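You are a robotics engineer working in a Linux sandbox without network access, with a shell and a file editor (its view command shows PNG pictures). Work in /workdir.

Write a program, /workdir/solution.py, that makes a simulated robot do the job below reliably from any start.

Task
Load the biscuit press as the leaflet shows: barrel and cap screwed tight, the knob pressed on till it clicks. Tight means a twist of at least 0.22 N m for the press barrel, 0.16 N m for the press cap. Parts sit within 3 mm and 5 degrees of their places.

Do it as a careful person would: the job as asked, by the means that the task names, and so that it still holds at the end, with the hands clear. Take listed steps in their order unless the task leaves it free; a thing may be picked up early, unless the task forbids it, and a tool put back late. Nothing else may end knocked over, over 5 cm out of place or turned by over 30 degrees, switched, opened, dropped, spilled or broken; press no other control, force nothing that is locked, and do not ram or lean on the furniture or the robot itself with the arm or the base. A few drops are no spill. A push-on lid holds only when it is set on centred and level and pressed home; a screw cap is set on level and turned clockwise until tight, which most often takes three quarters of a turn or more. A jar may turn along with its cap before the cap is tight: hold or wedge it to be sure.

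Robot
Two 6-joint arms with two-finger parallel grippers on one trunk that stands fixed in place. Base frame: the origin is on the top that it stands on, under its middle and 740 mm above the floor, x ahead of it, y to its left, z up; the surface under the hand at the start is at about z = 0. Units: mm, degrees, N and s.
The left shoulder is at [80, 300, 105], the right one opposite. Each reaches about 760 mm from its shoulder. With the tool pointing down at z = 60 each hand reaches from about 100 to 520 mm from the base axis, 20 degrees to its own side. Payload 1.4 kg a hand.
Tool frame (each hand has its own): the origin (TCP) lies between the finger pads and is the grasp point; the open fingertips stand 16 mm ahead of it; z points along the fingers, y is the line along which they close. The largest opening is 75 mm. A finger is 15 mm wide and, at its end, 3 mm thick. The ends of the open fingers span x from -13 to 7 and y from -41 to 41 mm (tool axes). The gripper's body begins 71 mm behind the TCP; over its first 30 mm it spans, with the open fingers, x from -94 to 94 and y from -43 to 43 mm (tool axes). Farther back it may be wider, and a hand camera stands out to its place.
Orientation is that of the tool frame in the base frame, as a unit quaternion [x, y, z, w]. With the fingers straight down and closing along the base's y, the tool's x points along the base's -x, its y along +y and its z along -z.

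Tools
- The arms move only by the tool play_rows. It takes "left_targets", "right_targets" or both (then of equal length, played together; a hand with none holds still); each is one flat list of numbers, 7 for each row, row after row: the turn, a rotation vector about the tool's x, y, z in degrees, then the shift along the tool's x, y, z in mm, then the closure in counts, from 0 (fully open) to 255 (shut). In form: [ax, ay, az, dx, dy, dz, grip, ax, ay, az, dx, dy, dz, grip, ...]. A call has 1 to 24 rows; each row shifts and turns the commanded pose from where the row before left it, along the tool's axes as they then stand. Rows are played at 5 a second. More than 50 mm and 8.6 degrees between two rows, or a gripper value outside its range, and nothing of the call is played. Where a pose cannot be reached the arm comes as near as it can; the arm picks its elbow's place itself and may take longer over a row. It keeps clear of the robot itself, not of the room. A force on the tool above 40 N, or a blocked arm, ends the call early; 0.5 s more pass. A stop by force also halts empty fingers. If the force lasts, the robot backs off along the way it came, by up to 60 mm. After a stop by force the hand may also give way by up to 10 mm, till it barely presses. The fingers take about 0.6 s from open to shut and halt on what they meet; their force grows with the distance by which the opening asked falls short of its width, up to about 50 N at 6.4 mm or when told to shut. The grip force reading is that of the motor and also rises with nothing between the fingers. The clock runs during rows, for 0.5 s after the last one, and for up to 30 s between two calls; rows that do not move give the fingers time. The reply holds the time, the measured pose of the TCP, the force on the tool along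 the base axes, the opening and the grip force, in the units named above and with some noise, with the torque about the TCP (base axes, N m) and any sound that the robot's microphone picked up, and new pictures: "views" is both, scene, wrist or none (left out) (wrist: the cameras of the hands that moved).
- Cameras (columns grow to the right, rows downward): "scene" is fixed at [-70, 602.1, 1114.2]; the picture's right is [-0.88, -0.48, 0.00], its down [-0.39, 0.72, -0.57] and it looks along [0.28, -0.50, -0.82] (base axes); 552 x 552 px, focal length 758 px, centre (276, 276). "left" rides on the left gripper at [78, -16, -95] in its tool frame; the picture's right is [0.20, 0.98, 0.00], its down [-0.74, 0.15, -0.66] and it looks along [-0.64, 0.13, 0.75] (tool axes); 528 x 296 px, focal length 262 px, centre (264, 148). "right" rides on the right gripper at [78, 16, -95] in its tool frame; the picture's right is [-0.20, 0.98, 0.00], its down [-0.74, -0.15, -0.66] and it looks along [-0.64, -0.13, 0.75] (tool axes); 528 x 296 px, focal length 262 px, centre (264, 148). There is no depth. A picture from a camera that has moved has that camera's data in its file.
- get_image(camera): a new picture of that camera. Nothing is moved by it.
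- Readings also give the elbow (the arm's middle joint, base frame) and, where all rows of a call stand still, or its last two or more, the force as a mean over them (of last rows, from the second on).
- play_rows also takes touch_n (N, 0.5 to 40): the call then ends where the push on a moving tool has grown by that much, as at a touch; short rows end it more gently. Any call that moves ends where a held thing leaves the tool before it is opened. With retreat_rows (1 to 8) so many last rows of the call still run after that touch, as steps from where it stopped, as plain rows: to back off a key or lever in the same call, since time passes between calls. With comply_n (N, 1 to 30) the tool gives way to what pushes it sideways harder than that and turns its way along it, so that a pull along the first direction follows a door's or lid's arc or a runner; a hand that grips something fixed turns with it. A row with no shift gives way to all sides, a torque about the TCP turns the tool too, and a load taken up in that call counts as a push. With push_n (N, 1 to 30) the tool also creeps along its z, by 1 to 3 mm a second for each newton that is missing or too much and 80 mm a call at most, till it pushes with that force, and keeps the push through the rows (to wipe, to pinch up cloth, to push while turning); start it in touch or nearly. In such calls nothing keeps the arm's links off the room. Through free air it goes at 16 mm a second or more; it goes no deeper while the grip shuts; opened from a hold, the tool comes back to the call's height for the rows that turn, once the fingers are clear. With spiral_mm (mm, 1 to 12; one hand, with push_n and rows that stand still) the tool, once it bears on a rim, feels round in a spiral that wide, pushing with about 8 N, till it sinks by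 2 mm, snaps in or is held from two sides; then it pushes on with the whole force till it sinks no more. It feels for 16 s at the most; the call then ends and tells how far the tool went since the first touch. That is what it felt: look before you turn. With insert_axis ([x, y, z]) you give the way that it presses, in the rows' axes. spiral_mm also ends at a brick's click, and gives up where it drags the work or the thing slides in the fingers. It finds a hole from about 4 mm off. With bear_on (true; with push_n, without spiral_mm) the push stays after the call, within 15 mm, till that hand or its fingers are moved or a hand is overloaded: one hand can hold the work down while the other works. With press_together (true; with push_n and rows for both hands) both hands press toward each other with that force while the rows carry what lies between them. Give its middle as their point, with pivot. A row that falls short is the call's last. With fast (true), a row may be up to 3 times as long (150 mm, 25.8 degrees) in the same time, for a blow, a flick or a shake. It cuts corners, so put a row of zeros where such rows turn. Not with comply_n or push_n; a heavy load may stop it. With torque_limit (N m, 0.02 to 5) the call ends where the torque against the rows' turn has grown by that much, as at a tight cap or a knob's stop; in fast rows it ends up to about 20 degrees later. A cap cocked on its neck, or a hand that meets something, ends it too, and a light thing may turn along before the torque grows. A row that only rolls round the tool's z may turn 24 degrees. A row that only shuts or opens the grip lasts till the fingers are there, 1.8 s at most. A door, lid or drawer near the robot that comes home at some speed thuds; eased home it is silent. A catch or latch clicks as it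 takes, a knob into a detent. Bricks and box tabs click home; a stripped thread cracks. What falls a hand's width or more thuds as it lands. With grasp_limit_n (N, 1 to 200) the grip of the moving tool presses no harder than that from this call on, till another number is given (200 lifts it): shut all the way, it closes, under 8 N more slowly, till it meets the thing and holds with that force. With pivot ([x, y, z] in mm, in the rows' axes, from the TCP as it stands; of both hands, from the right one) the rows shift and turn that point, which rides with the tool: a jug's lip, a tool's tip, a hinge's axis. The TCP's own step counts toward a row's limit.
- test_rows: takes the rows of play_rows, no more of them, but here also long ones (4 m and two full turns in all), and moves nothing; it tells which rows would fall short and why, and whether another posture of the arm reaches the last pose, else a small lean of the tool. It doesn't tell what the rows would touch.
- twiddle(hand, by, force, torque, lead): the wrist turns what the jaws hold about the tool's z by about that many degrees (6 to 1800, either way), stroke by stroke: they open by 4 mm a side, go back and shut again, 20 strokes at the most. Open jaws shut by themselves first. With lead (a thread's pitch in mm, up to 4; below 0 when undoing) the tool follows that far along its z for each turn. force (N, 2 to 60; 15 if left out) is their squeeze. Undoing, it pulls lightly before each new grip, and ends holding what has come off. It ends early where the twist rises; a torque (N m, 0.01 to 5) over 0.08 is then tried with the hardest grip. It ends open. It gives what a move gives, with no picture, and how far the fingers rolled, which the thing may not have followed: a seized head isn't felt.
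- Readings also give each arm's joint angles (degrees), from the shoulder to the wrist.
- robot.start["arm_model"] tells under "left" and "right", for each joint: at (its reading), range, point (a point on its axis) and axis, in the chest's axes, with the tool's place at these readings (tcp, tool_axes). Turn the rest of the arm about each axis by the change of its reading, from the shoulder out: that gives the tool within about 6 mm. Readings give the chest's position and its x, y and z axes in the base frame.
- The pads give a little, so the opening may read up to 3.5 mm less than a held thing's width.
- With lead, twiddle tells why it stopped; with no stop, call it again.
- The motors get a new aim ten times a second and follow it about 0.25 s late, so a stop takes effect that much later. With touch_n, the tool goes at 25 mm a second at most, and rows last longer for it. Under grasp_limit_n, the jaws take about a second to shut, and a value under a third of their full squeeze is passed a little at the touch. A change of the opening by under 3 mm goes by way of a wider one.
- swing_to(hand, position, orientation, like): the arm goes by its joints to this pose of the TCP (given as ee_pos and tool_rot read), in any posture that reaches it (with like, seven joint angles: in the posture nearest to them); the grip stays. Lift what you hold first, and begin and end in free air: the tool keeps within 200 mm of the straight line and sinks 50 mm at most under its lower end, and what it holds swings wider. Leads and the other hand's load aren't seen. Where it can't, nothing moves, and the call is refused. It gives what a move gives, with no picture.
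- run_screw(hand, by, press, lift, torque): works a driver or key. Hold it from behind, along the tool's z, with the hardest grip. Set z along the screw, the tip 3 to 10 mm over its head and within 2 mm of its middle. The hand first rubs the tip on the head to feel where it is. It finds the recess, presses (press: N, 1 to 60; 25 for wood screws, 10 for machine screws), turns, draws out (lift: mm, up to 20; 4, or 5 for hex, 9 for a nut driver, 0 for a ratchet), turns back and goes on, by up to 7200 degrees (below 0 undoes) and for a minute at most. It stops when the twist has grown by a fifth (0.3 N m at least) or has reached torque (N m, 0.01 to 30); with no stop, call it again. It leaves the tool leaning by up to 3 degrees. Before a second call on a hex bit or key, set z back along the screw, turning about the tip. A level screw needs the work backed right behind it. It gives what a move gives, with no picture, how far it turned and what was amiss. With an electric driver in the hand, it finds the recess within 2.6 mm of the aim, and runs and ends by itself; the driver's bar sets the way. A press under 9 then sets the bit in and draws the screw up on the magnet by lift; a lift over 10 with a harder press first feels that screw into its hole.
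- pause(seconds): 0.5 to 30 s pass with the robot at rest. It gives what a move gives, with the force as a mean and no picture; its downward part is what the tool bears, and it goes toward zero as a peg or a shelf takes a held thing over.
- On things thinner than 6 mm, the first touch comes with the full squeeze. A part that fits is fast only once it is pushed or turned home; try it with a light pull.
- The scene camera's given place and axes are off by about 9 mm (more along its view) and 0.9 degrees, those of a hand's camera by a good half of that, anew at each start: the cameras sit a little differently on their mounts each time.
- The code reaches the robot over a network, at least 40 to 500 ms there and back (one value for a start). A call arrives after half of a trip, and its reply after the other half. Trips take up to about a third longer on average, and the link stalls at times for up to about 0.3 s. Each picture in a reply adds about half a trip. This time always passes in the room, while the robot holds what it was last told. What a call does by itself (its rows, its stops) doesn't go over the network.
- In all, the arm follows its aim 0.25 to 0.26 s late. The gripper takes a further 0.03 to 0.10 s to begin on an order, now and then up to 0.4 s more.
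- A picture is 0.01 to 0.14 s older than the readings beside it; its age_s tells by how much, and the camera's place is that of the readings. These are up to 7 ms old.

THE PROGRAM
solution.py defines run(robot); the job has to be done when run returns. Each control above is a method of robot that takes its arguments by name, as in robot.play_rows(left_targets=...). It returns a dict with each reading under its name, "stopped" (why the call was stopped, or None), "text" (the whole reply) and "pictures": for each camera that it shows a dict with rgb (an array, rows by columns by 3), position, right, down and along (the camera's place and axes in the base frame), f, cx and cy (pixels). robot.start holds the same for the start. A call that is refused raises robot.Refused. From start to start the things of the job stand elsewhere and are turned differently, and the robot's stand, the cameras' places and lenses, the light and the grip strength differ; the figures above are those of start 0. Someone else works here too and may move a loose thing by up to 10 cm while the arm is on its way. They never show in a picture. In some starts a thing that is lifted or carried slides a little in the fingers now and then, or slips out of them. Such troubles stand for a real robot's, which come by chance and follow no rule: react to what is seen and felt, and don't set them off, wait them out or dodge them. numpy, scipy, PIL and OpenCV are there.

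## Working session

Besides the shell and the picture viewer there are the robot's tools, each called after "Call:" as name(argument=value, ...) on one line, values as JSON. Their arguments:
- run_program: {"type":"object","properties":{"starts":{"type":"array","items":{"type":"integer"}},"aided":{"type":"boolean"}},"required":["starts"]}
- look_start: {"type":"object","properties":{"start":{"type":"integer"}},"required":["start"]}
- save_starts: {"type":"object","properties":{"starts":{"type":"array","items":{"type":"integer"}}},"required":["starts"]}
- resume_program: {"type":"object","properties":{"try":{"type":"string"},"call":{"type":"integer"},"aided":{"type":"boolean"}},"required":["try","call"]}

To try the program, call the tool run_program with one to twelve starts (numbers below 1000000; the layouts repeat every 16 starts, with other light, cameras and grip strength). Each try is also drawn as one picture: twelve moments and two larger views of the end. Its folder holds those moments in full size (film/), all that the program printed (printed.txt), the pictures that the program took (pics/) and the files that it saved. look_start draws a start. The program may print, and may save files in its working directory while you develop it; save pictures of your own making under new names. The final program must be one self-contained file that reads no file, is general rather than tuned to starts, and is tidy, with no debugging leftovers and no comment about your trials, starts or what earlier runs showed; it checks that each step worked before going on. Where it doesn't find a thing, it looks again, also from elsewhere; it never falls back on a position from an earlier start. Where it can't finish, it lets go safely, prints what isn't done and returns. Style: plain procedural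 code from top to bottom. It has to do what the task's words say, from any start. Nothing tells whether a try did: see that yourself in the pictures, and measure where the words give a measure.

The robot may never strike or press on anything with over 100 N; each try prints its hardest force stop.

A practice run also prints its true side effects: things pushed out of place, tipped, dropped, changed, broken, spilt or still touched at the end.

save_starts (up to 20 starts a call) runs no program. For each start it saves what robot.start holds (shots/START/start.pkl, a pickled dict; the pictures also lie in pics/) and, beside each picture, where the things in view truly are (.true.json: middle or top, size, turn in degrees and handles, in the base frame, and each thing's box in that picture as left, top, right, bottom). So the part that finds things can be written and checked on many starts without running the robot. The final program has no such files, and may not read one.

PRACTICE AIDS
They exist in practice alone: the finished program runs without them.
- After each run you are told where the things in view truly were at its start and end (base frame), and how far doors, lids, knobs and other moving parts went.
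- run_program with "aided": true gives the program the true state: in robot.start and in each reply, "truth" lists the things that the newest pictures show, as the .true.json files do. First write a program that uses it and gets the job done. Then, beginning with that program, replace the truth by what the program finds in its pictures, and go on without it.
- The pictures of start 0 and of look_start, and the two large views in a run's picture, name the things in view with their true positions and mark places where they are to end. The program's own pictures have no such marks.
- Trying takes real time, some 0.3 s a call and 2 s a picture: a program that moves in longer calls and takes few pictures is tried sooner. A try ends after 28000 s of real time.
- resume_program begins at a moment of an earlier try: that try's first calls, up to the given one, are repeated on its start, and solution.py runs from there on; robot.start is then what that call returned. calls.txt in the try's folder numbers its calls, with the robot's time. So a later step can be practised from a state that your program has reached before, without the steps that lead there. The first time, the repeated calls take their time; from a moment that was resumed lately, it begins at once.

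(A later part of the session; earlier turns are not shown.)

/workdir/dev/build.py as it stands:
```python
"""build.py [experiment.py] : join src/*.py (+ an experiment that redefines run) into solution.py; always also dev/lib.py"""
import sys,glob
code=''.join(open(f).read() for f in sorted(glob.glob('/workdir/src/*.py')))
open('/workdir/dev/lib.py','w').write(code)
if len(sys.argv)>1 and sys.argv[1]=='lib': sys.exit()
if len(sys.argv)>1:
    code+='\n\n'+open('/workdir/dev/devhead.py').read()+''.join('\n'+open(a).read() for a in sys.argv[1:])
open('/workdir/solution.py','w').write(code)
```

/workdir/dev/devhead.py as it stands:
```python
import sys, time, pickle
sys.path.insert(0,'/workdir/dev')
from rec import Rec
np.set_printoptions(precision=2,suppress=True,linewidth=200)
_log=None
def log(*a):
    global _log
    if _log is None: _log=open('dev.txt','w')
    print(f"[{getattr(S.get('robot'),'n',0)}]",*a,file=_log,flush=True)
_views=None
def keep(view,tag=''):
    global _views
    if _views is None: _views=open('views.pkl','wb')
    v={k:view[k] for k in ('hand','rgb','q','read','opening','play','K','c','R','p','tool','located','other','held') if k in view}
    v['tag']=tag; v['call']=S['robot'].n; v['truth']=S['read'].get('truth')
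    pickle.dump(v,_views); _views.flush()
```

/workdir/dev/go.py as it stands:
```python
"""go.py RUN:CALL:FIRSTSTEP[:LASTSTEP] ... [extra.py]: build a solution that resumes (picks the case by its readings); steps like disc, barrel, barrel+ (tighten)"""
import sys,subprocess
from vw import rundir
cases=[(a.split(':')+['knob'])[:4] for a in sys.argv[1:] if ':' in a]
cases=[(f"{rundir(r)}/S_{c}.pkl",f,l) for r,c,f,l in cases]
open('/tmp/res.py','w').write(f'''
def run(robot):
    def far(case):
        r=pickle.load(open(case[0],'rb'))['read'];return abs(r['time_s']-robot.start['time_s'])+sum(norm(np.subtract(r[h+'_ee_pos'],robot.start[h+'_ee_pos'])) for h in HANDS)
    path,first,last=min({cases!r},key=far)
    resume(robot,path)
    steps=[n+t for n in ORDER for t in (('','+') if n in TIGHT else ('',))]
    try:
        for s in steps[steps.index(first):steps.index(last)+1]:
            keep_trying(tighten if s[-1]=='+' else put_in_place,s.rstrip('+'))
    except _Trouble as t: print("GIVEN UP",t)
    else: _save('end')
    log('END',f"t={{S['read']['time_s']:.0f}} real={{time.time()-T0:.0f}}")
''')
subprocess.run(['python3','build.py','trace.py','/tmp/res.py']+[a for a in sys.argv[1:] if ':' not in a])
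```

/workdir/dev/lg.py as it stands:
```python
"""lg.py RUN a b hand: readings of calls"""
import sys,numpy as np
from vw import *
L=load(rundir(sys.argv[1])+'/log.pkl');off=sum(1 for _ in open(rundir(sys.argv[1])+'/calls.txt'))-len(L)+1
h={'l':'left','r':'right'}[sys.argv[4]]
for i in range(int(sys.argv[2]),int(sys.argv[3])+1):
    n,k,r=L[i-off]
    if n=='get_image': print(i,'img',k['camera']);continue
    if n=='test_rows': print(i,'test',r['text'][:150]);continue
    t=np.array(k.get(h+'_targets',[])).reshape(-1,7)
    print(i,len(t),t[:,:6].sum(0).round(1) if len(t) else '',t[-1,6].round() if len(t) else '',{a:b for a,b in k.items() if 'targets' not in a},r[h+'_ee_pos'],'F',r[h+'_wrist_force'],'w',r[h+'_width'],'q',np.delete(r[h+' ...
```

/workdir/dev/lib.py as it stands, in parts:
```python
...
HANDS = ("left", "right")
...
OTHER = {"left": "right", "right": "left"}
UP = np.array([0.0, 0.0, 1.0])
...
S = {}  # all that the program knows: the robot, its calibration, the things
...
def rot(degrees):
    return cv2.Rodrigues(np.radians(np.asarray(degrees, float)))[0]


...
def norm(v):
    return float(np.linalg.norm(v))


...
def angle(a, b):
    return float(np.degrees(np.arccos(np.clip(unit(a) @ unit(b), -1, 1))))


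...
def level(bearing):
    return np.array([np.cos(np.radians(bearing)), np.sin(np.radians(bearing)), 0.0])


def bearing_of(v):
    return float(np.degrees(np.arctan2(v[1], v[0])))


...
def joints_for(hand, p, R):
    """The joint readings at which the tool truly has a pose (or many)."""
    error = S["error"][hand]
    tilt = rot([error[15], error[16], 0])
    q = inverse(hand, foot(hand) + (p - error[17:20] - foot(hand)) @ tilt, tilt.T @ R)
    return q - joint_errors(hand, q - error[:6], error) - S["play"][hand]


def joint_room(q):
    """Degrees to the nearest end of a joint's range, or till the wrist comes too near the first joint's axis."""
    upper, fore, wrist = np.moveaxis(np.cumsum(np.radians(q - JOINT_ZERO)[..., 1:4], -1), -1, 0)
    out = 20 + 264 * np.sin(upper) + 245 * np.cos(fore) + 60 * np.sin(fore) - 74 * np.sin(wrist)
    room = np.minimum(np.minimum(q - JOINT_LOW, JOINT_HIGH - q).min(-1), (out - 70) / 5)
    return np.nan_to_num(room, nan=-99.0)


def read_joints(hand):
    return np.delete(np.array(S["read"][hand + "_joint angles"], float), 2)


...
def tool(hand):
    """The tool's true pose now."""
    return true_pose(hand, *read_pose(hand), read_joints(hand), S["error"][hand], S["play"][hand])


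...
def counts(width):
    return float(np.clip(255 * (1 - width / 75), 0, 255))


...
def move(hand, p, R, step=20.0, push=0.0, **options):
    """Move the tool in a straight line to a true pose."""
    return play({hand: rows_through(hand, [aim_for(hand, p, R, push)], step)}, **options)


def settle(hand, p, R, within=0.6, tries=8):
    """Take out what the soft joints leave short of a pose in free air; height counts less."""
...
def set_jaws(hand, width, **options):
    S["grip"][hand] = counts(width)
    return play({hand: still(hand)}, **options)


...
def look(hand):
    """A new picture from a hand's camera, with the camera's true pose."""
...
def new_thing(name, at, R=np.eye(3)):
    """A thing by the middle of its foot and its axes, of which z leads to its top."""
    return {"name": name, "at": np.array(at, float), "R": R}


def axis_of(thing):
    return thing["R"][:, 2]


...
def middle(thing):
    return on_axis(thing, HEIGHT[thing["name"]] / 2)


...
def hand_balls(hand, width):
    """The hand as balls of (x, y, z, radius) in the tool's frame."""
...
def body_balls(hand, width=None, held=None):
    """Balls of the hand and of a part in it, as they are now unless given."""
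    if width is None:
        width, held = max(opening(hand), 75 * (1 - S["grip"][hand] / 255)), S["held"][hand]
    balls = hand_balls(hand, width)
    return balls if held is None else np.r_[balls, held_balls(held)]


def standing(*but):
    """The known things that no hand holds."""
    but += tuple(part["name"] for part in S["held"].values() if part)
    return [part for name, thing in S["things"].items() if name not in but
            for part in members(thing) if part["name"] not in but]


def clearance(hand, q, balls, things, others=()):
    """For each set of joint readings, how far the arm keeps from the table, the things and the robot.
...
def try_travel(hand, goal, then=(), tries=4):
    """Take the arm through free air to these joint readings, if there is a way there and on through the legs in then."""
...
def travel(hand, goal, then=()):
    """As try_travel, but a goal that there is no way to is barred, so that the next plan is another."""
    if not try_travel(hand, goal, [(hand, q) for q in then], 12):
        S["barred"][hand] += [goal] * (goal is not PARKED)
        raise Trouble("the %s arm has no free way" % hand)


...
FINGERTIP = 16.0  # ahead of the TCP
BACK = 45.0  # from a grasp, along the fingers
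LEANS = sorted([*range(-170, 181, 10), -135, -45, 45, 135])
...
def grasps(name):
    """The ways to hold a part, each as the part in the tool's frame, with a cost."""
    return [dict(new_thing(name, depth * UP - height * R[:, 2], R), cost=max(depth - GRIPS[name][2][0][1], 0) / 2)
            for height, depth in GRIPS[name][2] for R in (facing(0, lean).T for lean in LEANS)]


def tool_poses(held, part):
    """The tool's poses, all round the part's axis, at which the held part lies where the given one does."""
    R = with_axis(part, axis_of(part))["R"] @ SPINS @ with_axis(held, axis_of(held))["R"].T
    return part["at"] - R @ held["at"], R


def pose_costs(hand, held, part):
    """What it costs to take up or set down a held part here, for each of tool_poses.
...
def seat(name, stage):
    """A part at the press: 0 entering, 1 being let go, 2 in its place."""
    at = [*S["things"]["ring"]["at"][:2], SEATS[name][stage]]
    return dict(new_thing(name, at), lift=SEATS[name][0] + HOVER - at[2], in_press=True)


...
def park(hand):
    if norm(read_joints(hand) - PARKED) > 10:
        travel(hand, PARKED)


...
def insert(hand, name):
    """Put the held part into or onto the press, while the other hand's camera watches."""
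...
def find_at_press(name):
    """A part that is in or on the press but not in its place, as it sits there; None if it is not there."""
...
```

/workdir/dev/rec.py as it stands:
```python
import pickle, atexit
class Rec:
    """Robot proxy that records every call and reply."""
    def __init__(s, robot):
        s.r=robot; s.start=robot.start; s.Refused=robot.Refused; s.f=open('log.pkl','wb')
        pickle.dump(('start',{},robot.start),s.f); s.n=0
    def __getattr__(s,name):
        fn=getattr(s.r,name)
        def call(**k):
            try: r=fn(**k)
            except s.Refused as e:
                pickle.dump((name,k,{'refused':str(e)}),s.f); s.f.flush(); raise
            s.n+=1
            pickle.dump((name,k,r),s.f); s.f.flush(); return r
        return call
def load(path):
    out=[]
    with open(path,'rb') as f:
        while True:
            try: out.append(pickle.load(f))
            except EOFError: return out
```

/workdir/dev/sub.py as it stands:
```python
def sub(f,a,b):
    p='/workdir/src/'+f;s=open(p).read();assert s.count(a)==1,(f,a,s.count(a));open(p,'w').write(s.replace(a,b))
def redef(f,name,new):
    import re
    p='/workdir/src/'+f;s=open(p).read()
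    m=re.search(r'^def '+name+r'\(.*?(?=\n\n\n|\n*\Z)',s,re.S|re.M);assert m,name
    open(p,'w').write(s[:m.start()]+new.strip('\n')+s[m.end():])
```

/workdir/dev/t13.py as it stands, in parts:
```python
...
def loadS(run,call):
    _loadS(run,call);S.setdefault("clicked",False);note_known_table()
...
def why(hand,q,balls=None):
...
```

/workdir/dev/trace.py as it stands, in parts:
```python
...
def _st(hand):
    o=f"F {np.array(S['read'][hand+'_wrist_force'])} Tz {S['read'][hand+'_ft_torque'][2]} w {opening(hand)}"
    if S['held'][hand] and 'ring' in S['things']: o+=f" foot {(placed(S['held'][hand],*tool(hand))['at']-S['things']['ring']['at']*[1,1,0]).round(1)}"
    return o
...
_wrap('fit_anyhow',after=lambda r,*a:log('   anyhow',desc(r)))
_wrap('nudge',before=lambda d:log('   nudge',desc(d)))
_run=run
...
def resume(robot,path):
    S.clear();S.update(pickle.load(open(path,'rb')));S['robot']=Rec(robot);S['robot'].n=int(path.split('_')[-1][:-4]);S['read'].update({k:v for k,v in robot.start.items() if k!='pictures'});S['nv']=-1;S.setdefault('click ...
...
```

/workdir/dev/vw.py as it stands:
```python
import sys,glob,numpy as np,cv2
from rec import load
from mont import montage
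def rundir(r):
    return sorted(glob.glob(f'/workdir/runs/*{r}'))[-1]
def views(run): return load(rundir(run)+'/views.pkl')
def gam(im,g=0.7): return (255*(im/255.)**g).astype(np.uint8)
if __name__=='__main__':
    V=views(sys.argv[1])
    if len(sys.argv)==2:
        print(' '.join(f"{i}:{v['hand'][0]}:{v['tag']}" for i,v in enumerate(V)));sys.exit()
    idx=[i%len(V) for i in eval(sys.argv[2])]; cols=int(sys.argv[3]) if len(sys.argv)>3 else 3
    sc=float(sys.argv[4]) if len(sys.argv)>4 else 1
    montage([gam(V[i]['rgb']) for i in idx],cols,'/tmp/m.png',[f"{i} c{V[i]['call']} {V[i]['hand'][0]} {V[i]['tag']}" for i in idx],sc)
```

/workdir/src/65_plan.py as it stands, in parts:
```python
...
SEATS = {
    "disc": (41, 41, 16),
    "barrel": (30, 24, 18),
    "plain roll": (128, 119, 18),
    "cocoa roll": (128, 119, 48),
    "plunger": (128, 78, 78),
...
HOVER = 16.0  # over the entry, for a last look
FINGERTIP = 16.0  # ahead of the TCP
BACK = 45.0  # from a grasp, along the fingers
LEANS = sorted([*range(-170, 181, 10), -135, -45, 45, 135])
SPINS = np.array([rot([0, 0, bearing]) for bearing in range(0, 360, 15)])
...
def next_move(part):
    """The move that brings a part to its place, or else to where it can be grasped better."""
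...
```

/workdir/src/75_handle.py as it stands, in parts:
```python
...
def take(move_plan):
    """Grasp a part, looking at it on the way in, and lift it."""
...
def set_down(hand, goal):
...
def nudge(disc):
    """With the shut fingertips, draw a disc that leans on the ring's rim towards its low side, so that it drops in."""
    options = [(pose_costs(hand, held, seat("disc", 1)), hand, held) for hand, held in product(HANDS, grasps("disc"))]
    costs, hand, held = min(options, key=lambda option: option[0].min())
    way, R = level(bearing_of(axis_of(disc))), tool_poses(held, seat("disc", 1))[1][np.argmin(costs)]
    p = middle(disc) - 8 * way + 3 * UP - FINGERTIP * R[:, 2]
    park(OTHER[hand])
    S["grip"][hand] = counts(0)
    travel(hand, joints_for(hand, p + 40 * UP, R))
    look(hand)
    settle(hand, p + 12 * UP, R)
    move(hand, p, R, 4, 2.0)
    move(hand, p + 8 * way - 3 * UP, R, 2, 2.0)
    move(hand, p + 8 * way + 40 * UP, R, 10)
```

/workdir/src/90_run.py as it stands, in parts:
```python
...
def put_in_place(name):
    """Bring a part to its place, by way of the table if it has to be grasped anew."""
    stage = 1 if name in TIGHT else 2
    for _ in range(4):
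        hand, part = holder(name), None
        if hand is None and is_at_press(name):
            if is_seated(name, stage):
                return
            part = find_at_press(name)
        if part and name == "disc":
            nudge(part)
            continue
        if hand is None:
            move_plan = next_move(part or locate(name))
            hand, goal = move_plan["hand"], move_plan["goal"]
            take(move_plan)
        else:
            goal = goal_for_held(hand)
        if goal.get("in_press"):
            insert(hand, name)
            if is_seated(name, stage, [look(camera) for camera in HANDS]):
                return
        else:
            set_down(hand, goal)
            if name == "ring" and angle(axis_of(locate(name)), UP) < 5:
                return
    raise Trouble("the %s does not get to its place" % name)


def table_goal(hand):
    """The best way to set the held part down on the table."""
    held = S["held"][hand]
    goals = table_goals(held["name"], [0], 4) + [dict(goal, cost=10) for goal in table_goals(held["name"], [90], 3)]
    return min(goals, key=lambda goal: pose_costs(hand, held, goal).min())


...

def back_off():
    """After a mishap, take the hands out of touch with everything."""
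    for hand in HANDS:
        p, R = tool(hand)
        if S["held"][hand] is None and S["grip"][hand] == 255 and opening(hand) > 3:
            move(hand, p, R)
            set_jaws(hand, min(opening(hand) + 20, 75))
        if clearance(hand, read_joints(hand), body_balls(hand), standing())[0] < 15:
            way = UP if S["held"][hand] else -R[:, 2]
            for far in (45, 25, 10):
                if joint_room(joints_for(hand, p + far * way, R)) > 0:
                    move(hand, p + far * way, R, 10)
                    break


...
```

View /tmp/m.png

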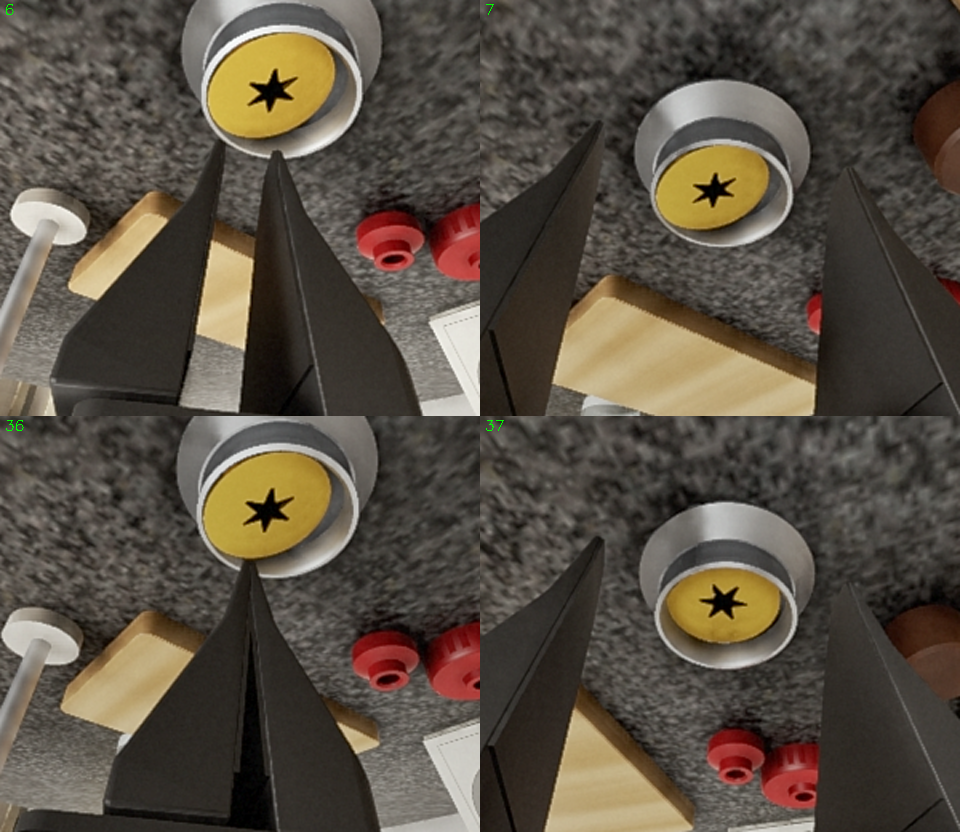

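```bash
cd /workdir/dev; python3 - <<'E'
from sub import *
sub('75_handle.py','''    p = middle(disc) - 8 * way + 3 * UP - FINGERTIP * R[:, 2]
    park(OTHER[hand])
    S["grip"][hand] = counts(0)
    travel(hand, joints_for(hand, p + 40 * UP, R))
    look(hand)
    settle(hand, p + 12 * UP, R)
    move(hand, p, R, 4, 2.0)
    move(hand, p + 8 * way - 3 * UP, R, 2, 2.0)
    move(hand, p + 8 * way + 40 * UP, R, 10)''','''    p = middle(disc) - 6 * way + 3 * UP - FINGERTIP * R[:, 2]
    park(OTHER[hand])
    set_jaws(hand, 0)
    travel(hand, joints_for(hand, p + 40 * UP, R))
    look(hand)
    move(hand, p + 12 * UP, R, 8)
    settle(hand, p + 12 * UP, R)
    move(hand, p, R, 4, 5.0)
    move(hand, p + 12 * way - 3 * UP, R, 2, 5.0)
    move(hand, p + 6 * way + 40 * UP, R, 10)''')
E
python3 build.py lib; cat > t26.py <<'E'
from t13 import *
import time
loadS('036_start66',446);S['barred']={h:[] for h in HANDS}
cap=S['things']['cap']
lib.SPINS=np.array([rot([0, 0, bearing]) for bearing in range(0, 360, 5)])
for hand in HANDS:
  for held in grasps('cap')[:len(LEANS)]:
    p,R=tool_poses(held,cap);q=joints_for(hand,p,R);ok=joint_room(q)>5
    if not ok.any(): continue
    lift=35*UP;places=[p, p - BACK * R[:, :, 2], p + lift / 2, p + lift]
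    Q=joints_for(hand, np.array(places), np.array([R] * 4));room=joint_room(Q).min(0);ok=room>5
    if not ok.any(): continue
    g=clearance(hand,Q[:,ok].reshape(-1,6),hand_balls(hand,75),standing('cap')).reshape(4,-1);k=np.argmax(g.min(0))
    print(hand,round(np.degrees(np.arctan2(-axis_of(held)[0],-axis_of(held)[2]))),ok.sum(),(g.min(0)>1).sum(),g[:,k].round(1),why(hand,Q[np.argmin(g[:,k]),ok][k],hand_balls(hand,75)))
E
OMP_NUM_THREADS=1 python3 t26.py;python3 go.py 029_start70:106:disc:disc
```

```text
left -80 3 0 [-68.9 -61.2 -51.4 -33.8] (array([74., 56., 91., 20., 10., 98.]), 'room 8', [(-69, 'table', -78), (-33, 'second board', -8), (-19, 'robot', -193)])
left -70 6 0 [-53.9 -38.7 -36.4 -18.9] (array([ 74.,  47., 101.,   8.,  21., 110.]), 'room 8', [(-54, 'table', -78), (-34, 'second board', -10), (-17, 'robot', -205)])
left -60 9 0 [-37.2 -16.1 -19.7 -15.2] (array([ 75.,  43.,  98.,  19.,  31., 105.]), 'room 13', [(-37, 'table', -78), (-19, 'second board', -10), (-18, 'robot', -193)])
left -50 11 0 [-18.8  -7.2 -17.4 -12.5] (array([ 77.,  37., 103.,  17.,  42., 113.]), 'room 5', [(-19, 'table', -78), (-17, 'robot', -205), (-15, 'second board', -44)])
left -45 12 0 [-17.3  -3.7 -17.3 -13.1] (array([ 78.,  35., 101.,  22.,  47., 112.]), 'room 6', [(-17, 'robot', -193), (-14, 'second board', -44), (-9, 'table', -78)])
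left -40 12 0 [-18.1  -5.1 -17.4 -13.9] (array([ 79.,  35.,  98.,  27.,  52., 112.]), 'room 6', [(-18, 'robot', -193), (-8, 'second board', -45), (0, 'table', -110)])
left -30 14 0 [-20.   -8.4 -16.6 -13.2] (array([ 82.,  34.,  93.,  35.,  62., 113.]), 'room 5', [(-20, 'robot', -177), (1, 'table', -218), (3, 'second board', -77)])
left -20 13 0 [-19.3 -13.3 -17.6 -14.1] (array([ 84.,  37.,  83.,  47.,  71., 109.]), 'room 9', [(-19, 'robot', -173), (1, 'table', -218), (6, 'cap', -208)])
left -10 15 0 [-21.3 -15.7 -21.1 -20.8] (array([ 88.,  39.,  77.,  54.,  81., 112.]), 'room 6', [(-21, 'robot', -4), (2, 'table', -218), (6, 'cap', -208)])
left 0 19 0 [-37.2 -37.1 -37.3 -37.2] (array([91., 44., 60., 68., 90., 99.]), 'room 19', [(-37, 'robot', -4), (-1, 'beyond', -11), (7, 'cap', -224)])
left 10 45 0 [-55.4 -59.3 -55.4 -55.1] (array([ 96.,  48.,  47.,  79., 101.,  99.]), 'room 9', [(-59, 'robot', -5), (9, 'beyond', -11), (15, 'other', -1)])
left 20 38 0 [-52.2 -45.2 -52.3 -52.1] (array([ 94.,  46.,  55.,  70.,  70., -87.]), 'room 18', [(-52, 'robot', -4), (7, 'cap', -223), (19, 'table', -221)])
left 30 36 0 [-33.2 -20.9 -32.3 -32.2] (array([ 91.,  34.,  82.,  38.,  66., -51.]), 'room 50', [(-33, 'robot', -4), (1, 'table', -221), (5, 'cap', -223)])
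left 40 34 0 [-17.8  -5.3 -17.8 -17.6] (array([ 88.,  31.,  92.,  28.,  57., -51.]), 'room 55', [(-18, 'robot', -202), (1, 'table', -221), (5, 'cap', -223)])
left 45 34 0 [-16.7   3.7 -15.6 -14.8] (array([ 88.,  25., 103.,  11.,  57., -39.]), 'room 47', [(-17, 'robot', -186), (1, 'table', -221), (5, 'cap', -223)])
left 50 33 0 [-14.6   2.8 -14.1 -14. ] (array([ 88.,  21., 113.,  -5.,  61., -26.]), 'room 37', [(-15, 'robot', -198), (-4, 'table', -11), (5, 'cap', -223)])
left 60 32 0 [-28.1 -15.6 -26.6 -26.7] (array([ 90.,  17., 129., -32.,  71., -10.]), 'room 21', [(-28, 'table', -11), (-27, 'robot', -1), (5, 'cap', -215)])
left 70 23 0 [-51.7 -41.  -51.4 -51.3] (array([111.,  24., 126., -37., 140.,  27.]), 'room 24', [(-52, 'table', -11), (-51, 'robot', -1), (-24, 'beyond', -8)])
left 80 15 0 [-74.2 -66.4 -56.7 -39.7] (array([112.,  30., 135., -67., 139.,  14.]), 'room 15', [(-74, 'table', -11), (-40, 'robot', -1), (-20, 'beyond', -8)])
right -100 4 0 [-131.9 -132.1 -114.3  -96.8] (array([  3.,  81., 131.,  72.,  51.,  -4.]), 'room 12', [(-132, 'table', -1), (-17, 'robot', -195), (2, 'second board', -3)])
right -90 4 0 [-84.6 -84.6 -67.1 -49.6] (array([ 26.,  65., 125.,  80.,  52.,   3.]), 'room 8', [(-85, 'table', -44), (-43, 'second board', -2), (-28, 'robot', -205)])
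right -80 5 0 [-68.3 -60.5 -50.8 -33.3] (array([ 31.,  53., 141.,  63.,  43.,  14.]), 'room 9', [(-68, 'table', -77), (-47, 'second board', -1), (-31, 'robot', -105)])
right -70 8 0 [-53.6 -38.2 -36.1 -20.1] (array([ 51.,  44., 129.,  73.,  54.,  18.]), 'room 15', [(-54, 'table', -77), (-41, 'second board', -10), (-23, 'robot', -157)])
right -60 12 0 [-36.8 -15.9 -19.3 -14.8] (array([ 58.,  35., 128.,  71.,  59.,  23.]), 'room 17', [(-37, 'table', -77), (-19, 'second board', -10), (-18, 'robot', -193)])
right -50 18 0 [-18.5  -7.6 -14.3 -13.2] (array([ 68.,  28., 126.,  71.,  67.,  24.]), 'room 17', [(-19, 'table', -77), (-14, 'robot', -213), (-9, 'second board', -44)])
right -45 22 0 [-12.5   4.9 -12.5 -12.5] (array([ 71.,  19., 124.,  78.,  69.,  25.]), 'room 10', [(-14, 'other', -1), (-13, 'robot', -221), (8, 'second board', -77)])
right -40 26 0 [-12.5  -0.1 -12.5 -12.5] (array([ 75.,  20., 126.,  69.,  72.,  25.]), 'room 19', [(-24, 'other', -1), (-13, 'robot', -221), (-2, 'second board', -45)])
right -30 38 0 [-12.1   4.7 -12.1 -12.1] (array([ 77.,  10., 131.,  64.,  75.,  30.]), 'room 19', [(-12, 'robot', -221), (1, 'table', -217), (2, 'second board', -77)])
right -20 36 0 [-10.9   3.1  -9.3  -9.3] (array([ 82.,   1., 135.,  61.,  79.,  32.]), 'room 15', [(-11, 'robot', -78), (2, 'table', -217), (8, 'cap', -220)])
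right -10 32 0 [-6.6 -3.2 -6.3 -6.1] (array([ 87.,  -8., 139.,  57.,  84.,  34.]), 'room 11', [(-7, 'robot', -157), (2, 'table', -217), (8, 'cap', -220)])
right 0 26 2 [3.6 6.8 5.2 6.3] (array([ 97., -17., 142.,  53.,  89.,  24.]), 'room 8', [(4, 'table', -222), (4, 'robot', -157), (8, 'cap', -224)])
```

Call:
resume_program(try="029_start70", call=106, aided=true)

```text
start 70: the program ran to its end; ended at 1029 s after 526 calls; force stops 0; side effects: none; picture: runs/037_start70/film.png
truly, at the start (base frame, mm): press foot ring middle [228.0, 14.0, 15.0], turned -39.0 degrees; star disc middle [233.0, 206.0, 31.0], turned -91.0 degrees; plain dough roll middle [142.0, 215.0, 15.0], turned 155.0 degrees; cocoa dough roll middle [261.0, 118.0, 15.0], turned -139.0 degrees; press plunger middle [158.0, -137.0, 53.0], turned 52.0 degrees; press barrel middle [293.0, -247.0, 55.0], turned 165.0 degrees; press cap middle [372.0, 26.0, 12.0], turned 31.0 degrees; plunger knob middle [324.0, -8.0, 13.0], turned -122.0 degrees; dough board middle [301.0, 205.0, 15.0], turned -91.0 degrees; biscuit press leaflet middle [554.0, 146.0, 133.0], turned -90.0 degrees; press parts board middle [305.0, -140.0, 9.0], turned -90.0 degrees; pipette rack middle [265.0, 530.0, 15.0], turned -90.0 degrees; apple juice pipette middle [198.0, 529.0, 37.0], turned -90.0 degrees; four cup tin middle [265.0, 675.0, 14.0], turned -90.0 degrees; cake feeding leaflet middle [514.0, 725.0, 133.0], turned -90.0 degrees
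truly, at the end (base frame, mm): press foot ring middle [194.0, 34.0, 15.0], turned -50.0 degrees; star disc middle [191.0, 32.0, 24.0], turned -116.0 degrees; plain dough roll middle [142.0, 215.0, 15.0], turned 155.0 degrees; cocoa dough roll middle [261.0, 118.0, 15.0], turned -139.0 degrees; press plunger middle [158.0, -137.0, 53.0], turned 52.0 degrees; press barrel middle [293.0, -247.0, 55.0], turned 165.0 degrees; press cap middle [372.0, 26.0, 12.0], turned 31.0 degrees; plunger knob middle [324.0, -8.0, 13.0], turned -122.0 degrees; dough board middle [301.0, 205.0, 15.0], turned -91.0 degrees; press parts board middle [305.0, -140.0, 9.0], turned -90.0 degrees; biscuit press leaflet middle [554.0, 146.0, 133.0], turned -90.0 degrees
Trying again, for the disc does not get to its place
Trying again, for the disc does not get to its place
Trying again, for the disc does not get to its place
Trying again, for the disc does not get to its place
GIVEN UP the disc could not be fitted
```

```bash
cd /workdir/dev; python3 - <<'E'
from sub import *
redef('75_handle.py','nudge','''
def rock(disc):
    """Lift the ring and tip it towards the low side of the disc that leans on its rim, so that the disc slides home."""
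    del S["things"]["disc"]
    S["press"]["disc"] = new_thing("disc", SEATS["disc"][2] * UP)
    move_plan = next_move(S["things"]["ring"])
    hand = move_plan["hand"]
    take(move_plan)
    p, R = tool(hand)
    q = joints_for(hand, p + 70 * UP, SPINS @ rot([0, 55, 0]) @ rot([0, 0, -bearing_of(axis_of(disc))]) @ R)
    q = q[joint_room(q) > 5]
    for tipped in sorted(q, key=lambda joints: norm(joints - read_joints(hand))):
        if clearance(hand, tipped, body_balls(hand), standing())[0] > 15 and try_travel(hand, tipped):
            break
    set_down(hand, move_plan["goal"])
''')
sub('90_run.py','nudge(part)','rock(part)')
sub('65_plan.py','FINGERTIP = 16.0  # ahead of the TCP\n','')
sub('90_run.py','''    back_off()
    for hand in HANDS:
        park(hand)
    if isinstance''','''    back_off()
    for hand in HANDS:
        if S["held"][hand] and S["held"][hand]["name"] != name:
            set_down(hand, table_goal(hand))
        park(hand)
    if isinstance''')
E
grep -n FINGERTIP ../src/*; sed -i "s/_wrap('nudge',before=lambda d:log('   nudge',desc(d)))/_wrap('rock',before=lambda d:log('   rock',desc(d)))/" trace.py
python3 go.py 029_start70:106:disc:disc
```

```text
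(no output)
```

Call:
resume_program(try="029_start70", call=106, aided=true)

```text
start 70: the program ran to its end; ended at 571 s after 291 calls; force stops 0; side effects: none; picture: runs/038_start70/film.png
truly, at the start (base frame, mm): press foot ring middle [228.0, 14.0, 15.0], turned -39.0 degrees; star disc middle [233.0, 206.0, 31.0], turned -91.0 degrees; plain dough roll middle [142.0, 215.0, 15.0], turned 155.0 degrees; cocoa dough roll middle [261.0, 118.0, 15.0], turned -139.0 degrees; press plunger middle [158.0, -137.0, 53.0], turned 52.0 degrees; press barrel middle [293.0, -247.0, 55.0], turned 165.0 degrees; press cap middle [372.0, 26.0, 12.0], turned 31.0 degrees; plunger knob middle [324.0, -8.0, 13.0], turned -122.0 degrees; dough board middle [301.0, 205.0, 15.0], turned -91.0 degrees; biscuit press leaflet middle [554.0, 146.0, 133.0], turned -90.0 degrees; press parts board middle [305.0, -140.0, 9.0], turned -90.0 degrees; pipette rack middle [265.0, 530.0, 15.0], turned -90.0 degrees; apple juice pipette middle [198.0, 529.0, 37.0], turned -90.0 degrees; four cup tin middle [265.0, 675.0, 14.0], turned -90.0 degrees; cake feeding leaflet middle [514.0, 725.0, 133.0], turned -90.0 degrees
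truly, at the end (base frame, mm): press foot ring middle [187.0, 31.0, 15.0], turned -34.0 degrees; star disc middle [187.0, 29.0, 17.0], turned -102.0 degrees; plain dough roll middle [142.0, 215.0, 15.0], turned 155.0 degrees; cocoa dough roll middle [261.0, 118.0, 15.0], turned -139.0 degrees; press plunger middle [158.0, -137.0, 53.0], turned 52.0 degrees; press barrel middle [293.0, -247.0, 55.0], turned 165.0 degrees; press cap middle [372.0, 26.0, 12.0], turned 31.0 degrees; plunger knob middle [324.0, -8.0, 13.0], turned -122.0 degrees; dough board middle [301.0, 205.0, 15.0], turned -91.0 degrees; press parts board middle [305.0, -140.0, 9.0], turned -90.0 degrees; biscuit press leaflet middle [554.0, 146.0, 133.0], turned -90.0 degrees
Trying again, for the disc does not get to its place
Trying again, for the ring slipped out of the fingers
```

```bash
cd /workdir; grep -v "every row" runs/038_start70/dev.txt | cut -c1-170
```

```text
[106] ===== put disc t=175 real=0
[113]    again ['0l', '1l'] ring fit 0.69 d [-0.   0.1 -0.1]
[113]    seated ['0l', '1l'] disc inf disc [187.2  39.7  22.9] tilt 0.1@8 fit 0.40 ring [187.9  39.3   0.2]
[120]    again ['2l', '3l'] ring fit 0.69 d [ 0.  0. -0.]
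[120]    seated ['2l', '3l'] disc inf disc [187.1  39.7  23. ] tilt 0.2@133 fit 0.39 ring [187.9  39.3   0.1]
[127]    anyhow disc [184.3  38.2  23.2] tilt 16.1@25 fit 0.63
[127]    rock disc [184.3  38.2  23.2] tilt 16.1@25 fit 0.63
[127]   move left cost 2.1 lean -0 world 0 to ring [180.  36.   0.] tilt 0.0@0 fit 0.00
[130]    again ['6l'] ring fit 0.62 d [-0.2  0.1  0.3]
[132]    again ['7l'] ring fit 0.61 d [0.1 0.  0.1]
[136]    again ['8l'] ring fit 0.57 d [-0.1 -0.  -0.2]
[139]    in hand ['9l'] held [-2.2  0.1 31.3] lean -0.8 y-0.5 fit 0.60
[144]    in hand ['10l'] held [-3.3  0.2 35. ] lean -2.5 y-0.6 fit 0.60
[159]    again ['11l', '12l'] ring fit 0.68 d [-0.2 -2.2  0.1]
[159]    seated ['11l', '12l'] disc inf disc [179.   34.   23.2] tilt 0.3@-174 fit 0.38 ring [179.8  33.8   0.1]
[166]    again ['13l', '14l'] ring fit 0.67 d [ 0.  -0.1  0.1]
[166]    seated ['13l', '14l'] disc inf disc [179.2  33.9  22.7] tilt 0.4@-20 fit 0.31 ring [179.9  33.7   0.1]
[172]    anyhow disc [175.6  33.3  23.2] tilt 17.0@22 fit 0.52
[172]    rock disc [175.6  33.3  23.2] tilt 17.0@22 fit 0.52
[172]   move left cost 2.1 lean -0 world 0 to ring [180.  36.   0.] tilt 0.0@0 fit 0.00
[175]    again ['17l'] ring fit 0.61 d [-0.2  0.2  0.2]
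[177]    again ['18l'] ring fit 0.61 d [0.  0.  0.1]
[180]    again ['19l'] ring fit 0.58 d [ 0. -0. -0.]
[183]    in hand ['20l'] held [-0.1 -0.4 31.1] lean -0.6 y-0.0 fit 0.60
[188]    in hand ['21l'] held [ 0.4 -0.3 30.7] lean -0.6 y0.0 fit 0.59
[203]    again ['22l', '23l'] ring fit 0.66 d [-0.5 -2.1  0.1]
[203]    seated ['22l', '23l'] disc inf disc [179.3  34.   23.1] tilt 0.2@93 fit 0.30 ring [179.5  33.9   0.1]
[210]    again ['24l', '25l'] ring fit 0.69 d [-0.1  0.   0. ]
[210]    seated ['24l', '25l'] disc inf disc [178.3  34.1  23.1] tilt 0.3@4 fit 0.40 ring [179.4  34.    0.1]
[217]    anyhow disc [175.7  32.7  22.8] tilt 15.2@21 fit 0.60
[217]    rock disc [175.7  32.7  22.8] tilt 15.2@21 fit 0.60
[217]   move left cost 2.1 lean -0 world 0 to ring [180.  36.   0.] tilt 0.0@0 fit 0.00
[221]    again ['28l'] ring fit 0.61 d [-0.2  0.1  0.3]
[223]    again ['29l'] ring fit 0.61 d [ 0.  -0.   0.1]
[226]    again ['30l'] ring fit 0.58 d [ 0.   0.  -0.1]
[229]    in hand ['31l'] held [-1.2 -0.4 29.5] lean -0.6 y-0.2 fit 0.60
[234]    in hand ['32l'] held [-1.  -0.1 30.1] lean -0.9 y-0.4 fit 0.59
[249]    again ['33l', '34l'] ring fit 0.67 d [-1.4 -1.6  0.2]
[249]    seated ['33l', '34l'] disc 3.04 disc [178.1  34.3  23.6] tilt 0.7@9 fit 0.39 ring [178.6  34.4   0.2]
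[256]    again ['35l', '36l'] ring fit 0.65 d [0.1 0.1 0.1]
[256]    seated ['35l', '36l'] disc inf disc [178.3  34.7  23.9] tilt 1.4@3 fit 0.30 ring [178.7  34.4   0.3]
[263]    anyhow disc [174.6  33.1  23.7] tilt 16.6@22 fit 0.61
[263]    rock disc [174.6  33.1  23.7] tilt 16.6@22 fit 0.61
[263]   move left cost 2.1 lean -0 world 0 to ring [180.  36.   0.] tilt 0.0@0 fit 0.00
[268]    again ['39l'] ring fit 0.61 d [-0.2  0.1  0.2]
[270]    again ['40l'] ring fit 0.60 d [-0.  0.  0.]
[276]    again ['41l'] ring fit 0.58 d [ 0.  -0.  -0.2]
[279]    in hand ['42l'] held [ 0.7  0.1 29.9] lean -0.6 y-0.3 fit 0.59
[284]    in hand ['43l'] held [ 1.1  0.2 30.2] lean -0.5 y-0.3 fit 0.58
[292] TROUBLE the disc does not get to its place < put_in_place keep_trying fit 0.58
[301]   best_fits ['44l', '45l'] ring [178.5  34.8   0.2] tilt 0.1@72 fit 0.65 | next [(180, 0.23)]
[301] ===== put disc t=438 real=208
[308]    again ['46l', '47l'] ring fit 0.67 d [0.1 0.  0.1]
[308]    seated ['46l', '47l'] disc 3.04 disc [178.1  34.7  23.6] tilt 0.7@34 fit 0.35 ring [178.6  34.8   0.3]
[315]    again ['48l', '49l'] ring fit 0.67 d [0.  0.1 0. ]
[315]    seated ['48l', '49l'] disc inf disc [178.   35.   23.7] tilt 0.9@33 fit 0.36 ring [178.6  34.8   0.4]
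[322]    anyhow disc [175.8  32.9  25. ] tilt 14.5@50 fit 0.56
[322]    rock disc [175.8  32.9  25. ] tilt 14.5@50 fit 0.56
[322]   move left cost 2.1 lean -0 world 0 to ring [180.  36.   0.] tilt 0.0@0 fit 0.00
[325]    again ['52l'] ring fit 0.61 d [-0.3  0.2  0.2]
[327]    again ['53l'] ring fit 0.60 d [ 0.1 -0.1 -0.1]
[331]    again ['54l'] ring fit 0.58 d [-0.  -0.  -0.1]
[334]    in hand ['55l'] held [-0.1  0.1 30.2] lean -0.7 y-0.4 fit 0.59
[339]    in hand ['56l'] held [-0.2  0.2 30.3] lean -0.5 y-0.4 fit 0.58
[354]    again ['57l', '58l'] ring fit 0.69 d [-0.1 -0.8  0.1]
[354]    seated ['57l', '58l'] disc inf disc [179.3  35.2  22.7] tilt 0.5@150 fit 0.39 ring [179.9  35.2   0.1]
[361]    again ['59l', '60l'] ring fit 0.69 d [-0.1  0.1 -0. ]
[361]    seated ['59l', '60l'] disc inf disc [179.5  35.1  22.8] tilt 0.2@-130 fit 0.40 ring [179.9  35.2   0.1]
[368]    anyhow disc [176.9  33.   23.3] tilt 14.2@42 fit 0.61
[368]    rock disc [176.9  33.   23.3] tilt 14.2@42 fit 0.61
[368]   move left cost 2.1 lean -0 world 0 to ring [180.  36.   0.] tilt 0.0@0 fit 0.00
[371]    again ['63l'] ring fit 0.61 d [-0.2 -0.   0.3]
[373]    again ['64l'] ring fit 0.60 d [0.  0.1 0.1]
[377]    again ['65l'] ring fit 0.56 d [ 0.1 -0.  -0.1]
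[379] TROUBLE the ring slipped out of the fingers < check_hold play move take rock put_in_place keep_trying fit 0.56
[380]    robot: stopped in row 1 (left hand): the held thing left the tool; the commanded pose is now the measured one
[390]   best_fits ['66l', '67l'] ring [180.9  35.7   0.1] tilt 0.1@140 fit 0.70 | next [(180, 0.27)]
[390] ===== put disc t=557 real=295
[397]    again ['68l', '69l'] ring fit 0.72 d [0.1 0.  0.1]
[397]    seated ['68l', '69l'] disc 0.22 disc [180.8  34.3  16.5] tilt 0.9@-54 fit 0.49 ring [181.   35.7   0.3]
[397] ===== end t=570 real=304
[397] END t=570 real=304
```

```bash
cd /workdir/dev; python3 lg.py 038_start70 136 152 l | cut -c1-200; python3 - <<'E'
import sys;sys.path.insert(0,'/workdir/dev')
from lib import *
from rec import load
L=load('/workdir/runs/038_start70/log.pkl')
for i in range(32,40):
    n,k,r=L[i]
    if 'left_tool_rot' in r:
        R=Rotation.from_quat(r['left_tool_rot']).as_matrix();print(i+106,n,R.round(2).tolist(),[ (t['name'],t.get('centre'),t.get('tilt'),t.get('size')) for t in r.get('truth') or [] if 'disc' in t['name'] or 'ring' in t['name']])
E
```

```text
136 img left
137 1 [0. 0. 0. 0. 0. 0.] 255.0 {'grasp_limit_n': 35} [184.9, 20.3, 34.3] F [-0.3, 1.0, 1.3] w 59.0 q [ 64  17 106  54  88   3] 
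138 3 [ -0.    0.   -0.1  -1.8   0.1 -35.4] 255.0 {} [186.0, 21.4, 62.5] F [0.3, -0.8, -2.2] w 59.0 q [ 64  16 101  61  88   3] 
139 img left
140 test every row is in reach
141 13 [ 54.5  -4.2 -14.9   5.3 -35.5 -56.4] 255.0 {} [190.6, 29.1, 126.4] F [-0.8, 0.7, -0.9] w 59.0 q [ 38  17 101  71  36 -10] 
142 test every row is in reach
143 13 [-53.4   7.8  20.3  -1.2  33.6  61.2] 255.0 {} [177.9, 18.5, 60.8] F [0.4, 0.4, -1.7] w 59.0 q [ 66  16 100  61  87  -1] 
144 img left
145 2 [-0.3  1.5  0.3  0.1 -0.9 10.4] 255.0 {} [177.1, 16.4, 53.0] F [0.4, 0.1, -0.9] w 59.0 q [ 66  18 101  60  87  -1] 
146 2 [ 0.   0.  -0.   0.   0.1  6. ] 255.0 {} [177.1, 16.6, 47.3] F [0.0, 0.4, -1.1] w 59.0 q [ 66  18 102  59  87  -1] 
147 1 [ 0.   0.  -0.   0.   0.1  5. ] 255.0 {} [176.5, 17.0, 42.2] F [-0.1, 0.9, -1.1] w 59.0 q [ 66  18 102  58  87  -1] 
148 1 [ 0.   0.  -0.   0.   0.1  3. ] 255.0 {} [176.8, 15.6, 38.9] F [-0.2, -0.9, -1.1] w 59.0 q [ 66  18 103  57  87  -1] 
149 1 [ 0.5 -0.7 -0.3 -1.9 -0.9 -2.9] 255.0 {} [176.4, 15.7, 39.4] F [-0.1, 0.4, -1.4] w 59.0 q [ 66  18 103  57  87  -1] 
150 1 [0. 0. 0. 0. 0. 0.] 31.0 {} [176.1, 15.7, 40.7] F [0.3, -0.2, 0.0] w 66.1 q [ 66  18 102  58  87  -1] 
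151 2 [0. 0. 0. 0. 0. 0.] 0.0 {} [176.1, 15.7, 40.7] F [-0.7, -0.3, -0.2] w 75.0 q [ 66  18 102  58  87  -1] 
152 4 [ -0.   -0.    0.   -2.1  -0.4 -45.1] 0.0 {} [177.7, 16.7, 83.9] F [-0.8, 0.8, -0.4] w 75.0 q [66 16 95 67 87 -1] 
138 play_rows [[-0.48, 0.88, -0.0], [0.88, 0.48, -0.06], [-0.05, -0.03, -1.0]] [('press foot ring', [194.0, 33.0, 42.0], 1, [82.0, 82.0, 30.0]), ('star disc', [190.0, 32.0, 52.0], 17, [50.0, 50.0, 2.0])]
141 play_rows [[-0.72, 0.39, -0.58], [0.7, 0.42, -0.58], [0.02, -0.82, -0.58]] [('press foot ring', [185.0, 24.0, 111.0], 53, [82.0, 82.0, 30.0]), ('star disc', [188.0, 27.0, 120.0], 70, [50.0, 50.0, 2.0])]
143 play_rows [[-0.39, 0.92, -0.03], [0.92, 0.39, -0.06], [-0.04, -0.05, -1.0]] [('press foot ring', [187.0, 31.0, 37.0], 1, [82.0, 82.0, 30.0]), ('star disc', [183.0, 31.0, 46.0], 19, [50.0, 50.0, 2.0])]
145 play_rows [[-0.39, 0.92, -0.03], [0.92, 0.39, -0.05], [-0.03, -0.05, -1.0]] [('press foot ring', [187.0, 29.0, 30.0], 1, [82.0, 82.0, 30.0]), ('star disc', [183.0, 29.0, 39.0], 18, [50.0, 50.0, 2.0])]
```

```bash
cd /workdir/dev; python3 - <<'E'
from sub import *
sub('75_handle.py','''    q = joints_for(hand, p + 70 * UP, SPINS @ rot([0, 55, 0]) @ rot([0, 0, -bearing_of(axis_of(disc))]) @ R)
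''','''    tip = rot([0, 86 - angle(axis_of(disc), UP), 0]) @ rot([0, 0, -bearing_of(axis_of(disc))])
    q = joints_for(hand, p + 70 * UP, SPINS @ tip @ R)
''')
E
python3 go.py 029_start70:106:disc:disc
```

```text
(no output)
```

Call:
resume_program(try="029_start70", call=106, aided=true)

```text
start 70: the program ran to its end; ended at 1178 s after 738 calls; force stops 0; side effects: none; picture: runs/039_start70/film.png
truly, at the start (base frame, mm): press foot ring middle [228.0, 14.0, 15.0], turned -39.0 degrees; star disc middle [233.0, 206.0, 31.0], turned -91.0 degrees; plain dough roll middle [142.0, 215.0, 15.0], turned 155.0 degrees; cocoa dough roll middle [261.0, 118.0, 15.0], turned -139.0 degrees; press plunger middle [158.0, -137.0, 53.0], turned 52.0 degrees; press barrel middle [293.0, -247.0, 55.0], turned 165.0 degrees; press cap middle [372.0, 26.0, 12.0], turned 31.0 degrees; plunger knob middle [324.0, -8.0, 13.0], turned -122.0 degrees; dough board middle [301.0, 205.0, 15.0], turned -91.0 degrees; biscuit press leaflet middle [554.0, 146.0, 133.0], turned -90.0 degrees; press parts board middle [305.0, -140.0, 9.0], turned -90.0 degrees; pipette rack middle [265.0, 530.0, 15.0], turned -90.0 degrees; apple juice pipette middle [198.0, 529.0, 37.0], turned -90.0 degrees; four cup tin middle [265.0, 675.0, 14.0], turned -90.0 degrees; cake feeding leaflet middle [514.0, 725.0, 133.0], turned -90.0 degrees
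truly, at the end (base frame, mm): press foot ring middle [187.0, 29.0, 16.0], turned -93.0 degrees; star disc middle [207.0, 58.0, 1.0], turned 174.0 degrees; plain dough roll middle [142.0, 215.0, 15.0], turned 155.0 degrees; cocoa dough roll middle [261.0, 118.0, 15.0], turned -139.0 degrees; press plunger middle [158.0, -137.0, 53.0], turned 52.0 degrees; press barrel middle [293.0, -247.0, 55.0], turned 165.0 degrees; press cap middle [372.0, 26.0, 12.0], turned 31.0 degrees; plunger knob middle [324.0, -8.0, 13.0], turned -122.0 degrees; press parts board middle [305.0, -140.0, 9.0], turned -90.0 degrees; dough board middle [301.0, 205.0, 15.0], turned -91.0 degrees; biscuit press leaflet middle [554.0, 146.0, 133.0], turned -90.0 degrees
Trying again, for the disc does not get to its place
Trying again, for the disc does not get to its place
Trying again, for the disc does not get to its place
Trying again, for the disc does not get to its place
GIVEN UP the disc could not be fitted
```

```bash
cd /workdir; d=$(ls -d runs/039*); grep -E "rock|seated|TROUBLE|END" $d/dev.txt | cut -c1-150 | head -20
```

```text
[113]    seated ['0l', '1l'] disc inf disc [187.1  39.7  22.8] tilt 0.2@157 fit 0.37 ring [187.8  39.3   0.2]
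[120]    seated ['2l', '3l'] disc inf disc [187.   39.6  23.2] tilt 0.3@-160 fit 0.38 ring [187.8  39.3   0.2]
[127]    rock disc [184.3  38.3  23.2] tilt 16.1@26 fit 0.63
[158]    seated ['11l', '12l'] disc inf disc [179.7  32.6  23. ] tilt 0.3@45 fit 0.32 ring [179.8  32.5   0.1]
[165]    seated ['13l', '14l'] disc inf disc [179.3  32.7  23.3] tilt 0.2@74 fit 0.37 ring [179.6  32.6   0.1]
[172]    rock disc [176.   32.3  23.1] tilt 15.3@9 fit 0.61
[204]    seated ['22l', '23l'] disc inf disc [179.3  35.   22.8] tilt 0.7@101 fit 0.17 ring [179.1  34.7   0.2]
[211]    seated ['24l', '25l'] disc inf disc [179.6  34.8  23.2] tilt 0.7@-50 fit 0.22 ring [179.1  34.7   0.2]
[218]    rock disc [182.9  34.4  27.3] tilt 14.6@-155 fit 0.46
[247]    seated ['33l', '34l'] disc inf disc [179.6  35.   22.8] tilt 0.8@97 fit 0.22 ring [179.9  35.    0.2]
[254]    seated ['35l', '36l'] disc inf disc [180.2  35.1  23.7] tilt 0.8@70 fit 0.24 ring [180.   35.    0.3]
[261]    rock disc [185.9  35.8  25. ] tilt 28.0@-171 fit 0.56
[287] TROUBLE the disc does not get to its place < put_in_place keep_trying fit 0.53
[303]    seated ['46l', '47l'] disc inf disc [182.   34.4  23.2] tilt 0.6@-76 fit 0.25 ring [181.9  34.3   0.2]
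[310]    seated ['48l', '49l'] disc inf disc [182.3  34.7  23.4] tilt 0.7@-83 fit 0.27 ring [181.9  34.3   0.2]
[317]    rock disc [186.5  34.3  26.4] tilt 21.0@-176 fit 0.62
[345]    seated ['57l', '58l'] disc inf disc [178.6  35.3  21.8] tilt 0.8@95 fit 0.16 ring [179.1  35.3   0.2]
[352]    seated ['59l', '60l'] disc inf disc [179.5  35.1  23.5] tilt 0.4@58 fit 0.22 ring [179.1  35.3   0.2]
[359]    rock disc [183.9  35.5  26.4] tilt 20.3@-169 fit 0.59
[389]    seated ['68l', '69l'] disc inf disc [179.8  35.7  23.1] tilt 0.4@60 fit 0.26 ring [179.8  35.9   0.2]
```

```bash
cd /workdir/dev; cat > e8.py <<'E'
def tr():
    t={t['name']:t for t in S['read'].get('truth') or []}
    d,r=t.get('star disc'),t.get('press foot ring')
    return (np.subtract(d['centre'],r['centre']),d['tilt'],r['centre'],r['tilt']) if d and r else None
def run(robot):
    resume(robot,'/workdir/runs/029_start70/S_106.pkl');S['barred']={h:[] for h in HANDS}
    S['things'].pop('disc',None);S['press']['disc']=new_thing('disc',16*UP)
    disc=find_at_press('disc')
    options = [(pose_costs(hand, held, seat("disc", 1)), hand, held) for hand, held in product(HANDS, grasps("disc"))]
    costs, hand, held = min(options, key=lambda option: option[0].min())
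    way, R = level(bearing_of(axis_of(disc))), tool_poses(held, seat("disc", 1))[1][np.argmin(costs)]
    park(OTHER[hand]);set_jaws(hand, 0)
    for k,(off,F,drag) in enumerate(VAR):
        p = middle(disc) - off * way + (1+off*0.29) * UP - 16 * R[:, 2]
        if k==0: travel(hand, joints_for(hand, p + 40 * UP, R));look(hand)
        move(hand, p + 12 * UP, R, 8);settle(hand, p + 12 * UP, R)
        move(hand,p,R,4);log('touch',tr(),_st(hand),tool(hand)[0]-p)
        for f in np.arange(5,F+1,5): move(hand, p, R, 4, f);log('press',f,tr(),_st(hand),tool(hand)[0]-p)
        if drag: move(hand, p + drag * way, R, 2, F);log('drag',tr(),_st(hand),tool(hand)[0]-p)
        move(hand, p + 30 * UP, R, 10);log('after',(off,F,drag),tr())
        if tr() and tr()[1]<5: break
VAR=[(14,25,0),(14,15,10),(14,25,12)]
E
python3 build.py trace.py e8.py
```

```text
(no output)
```

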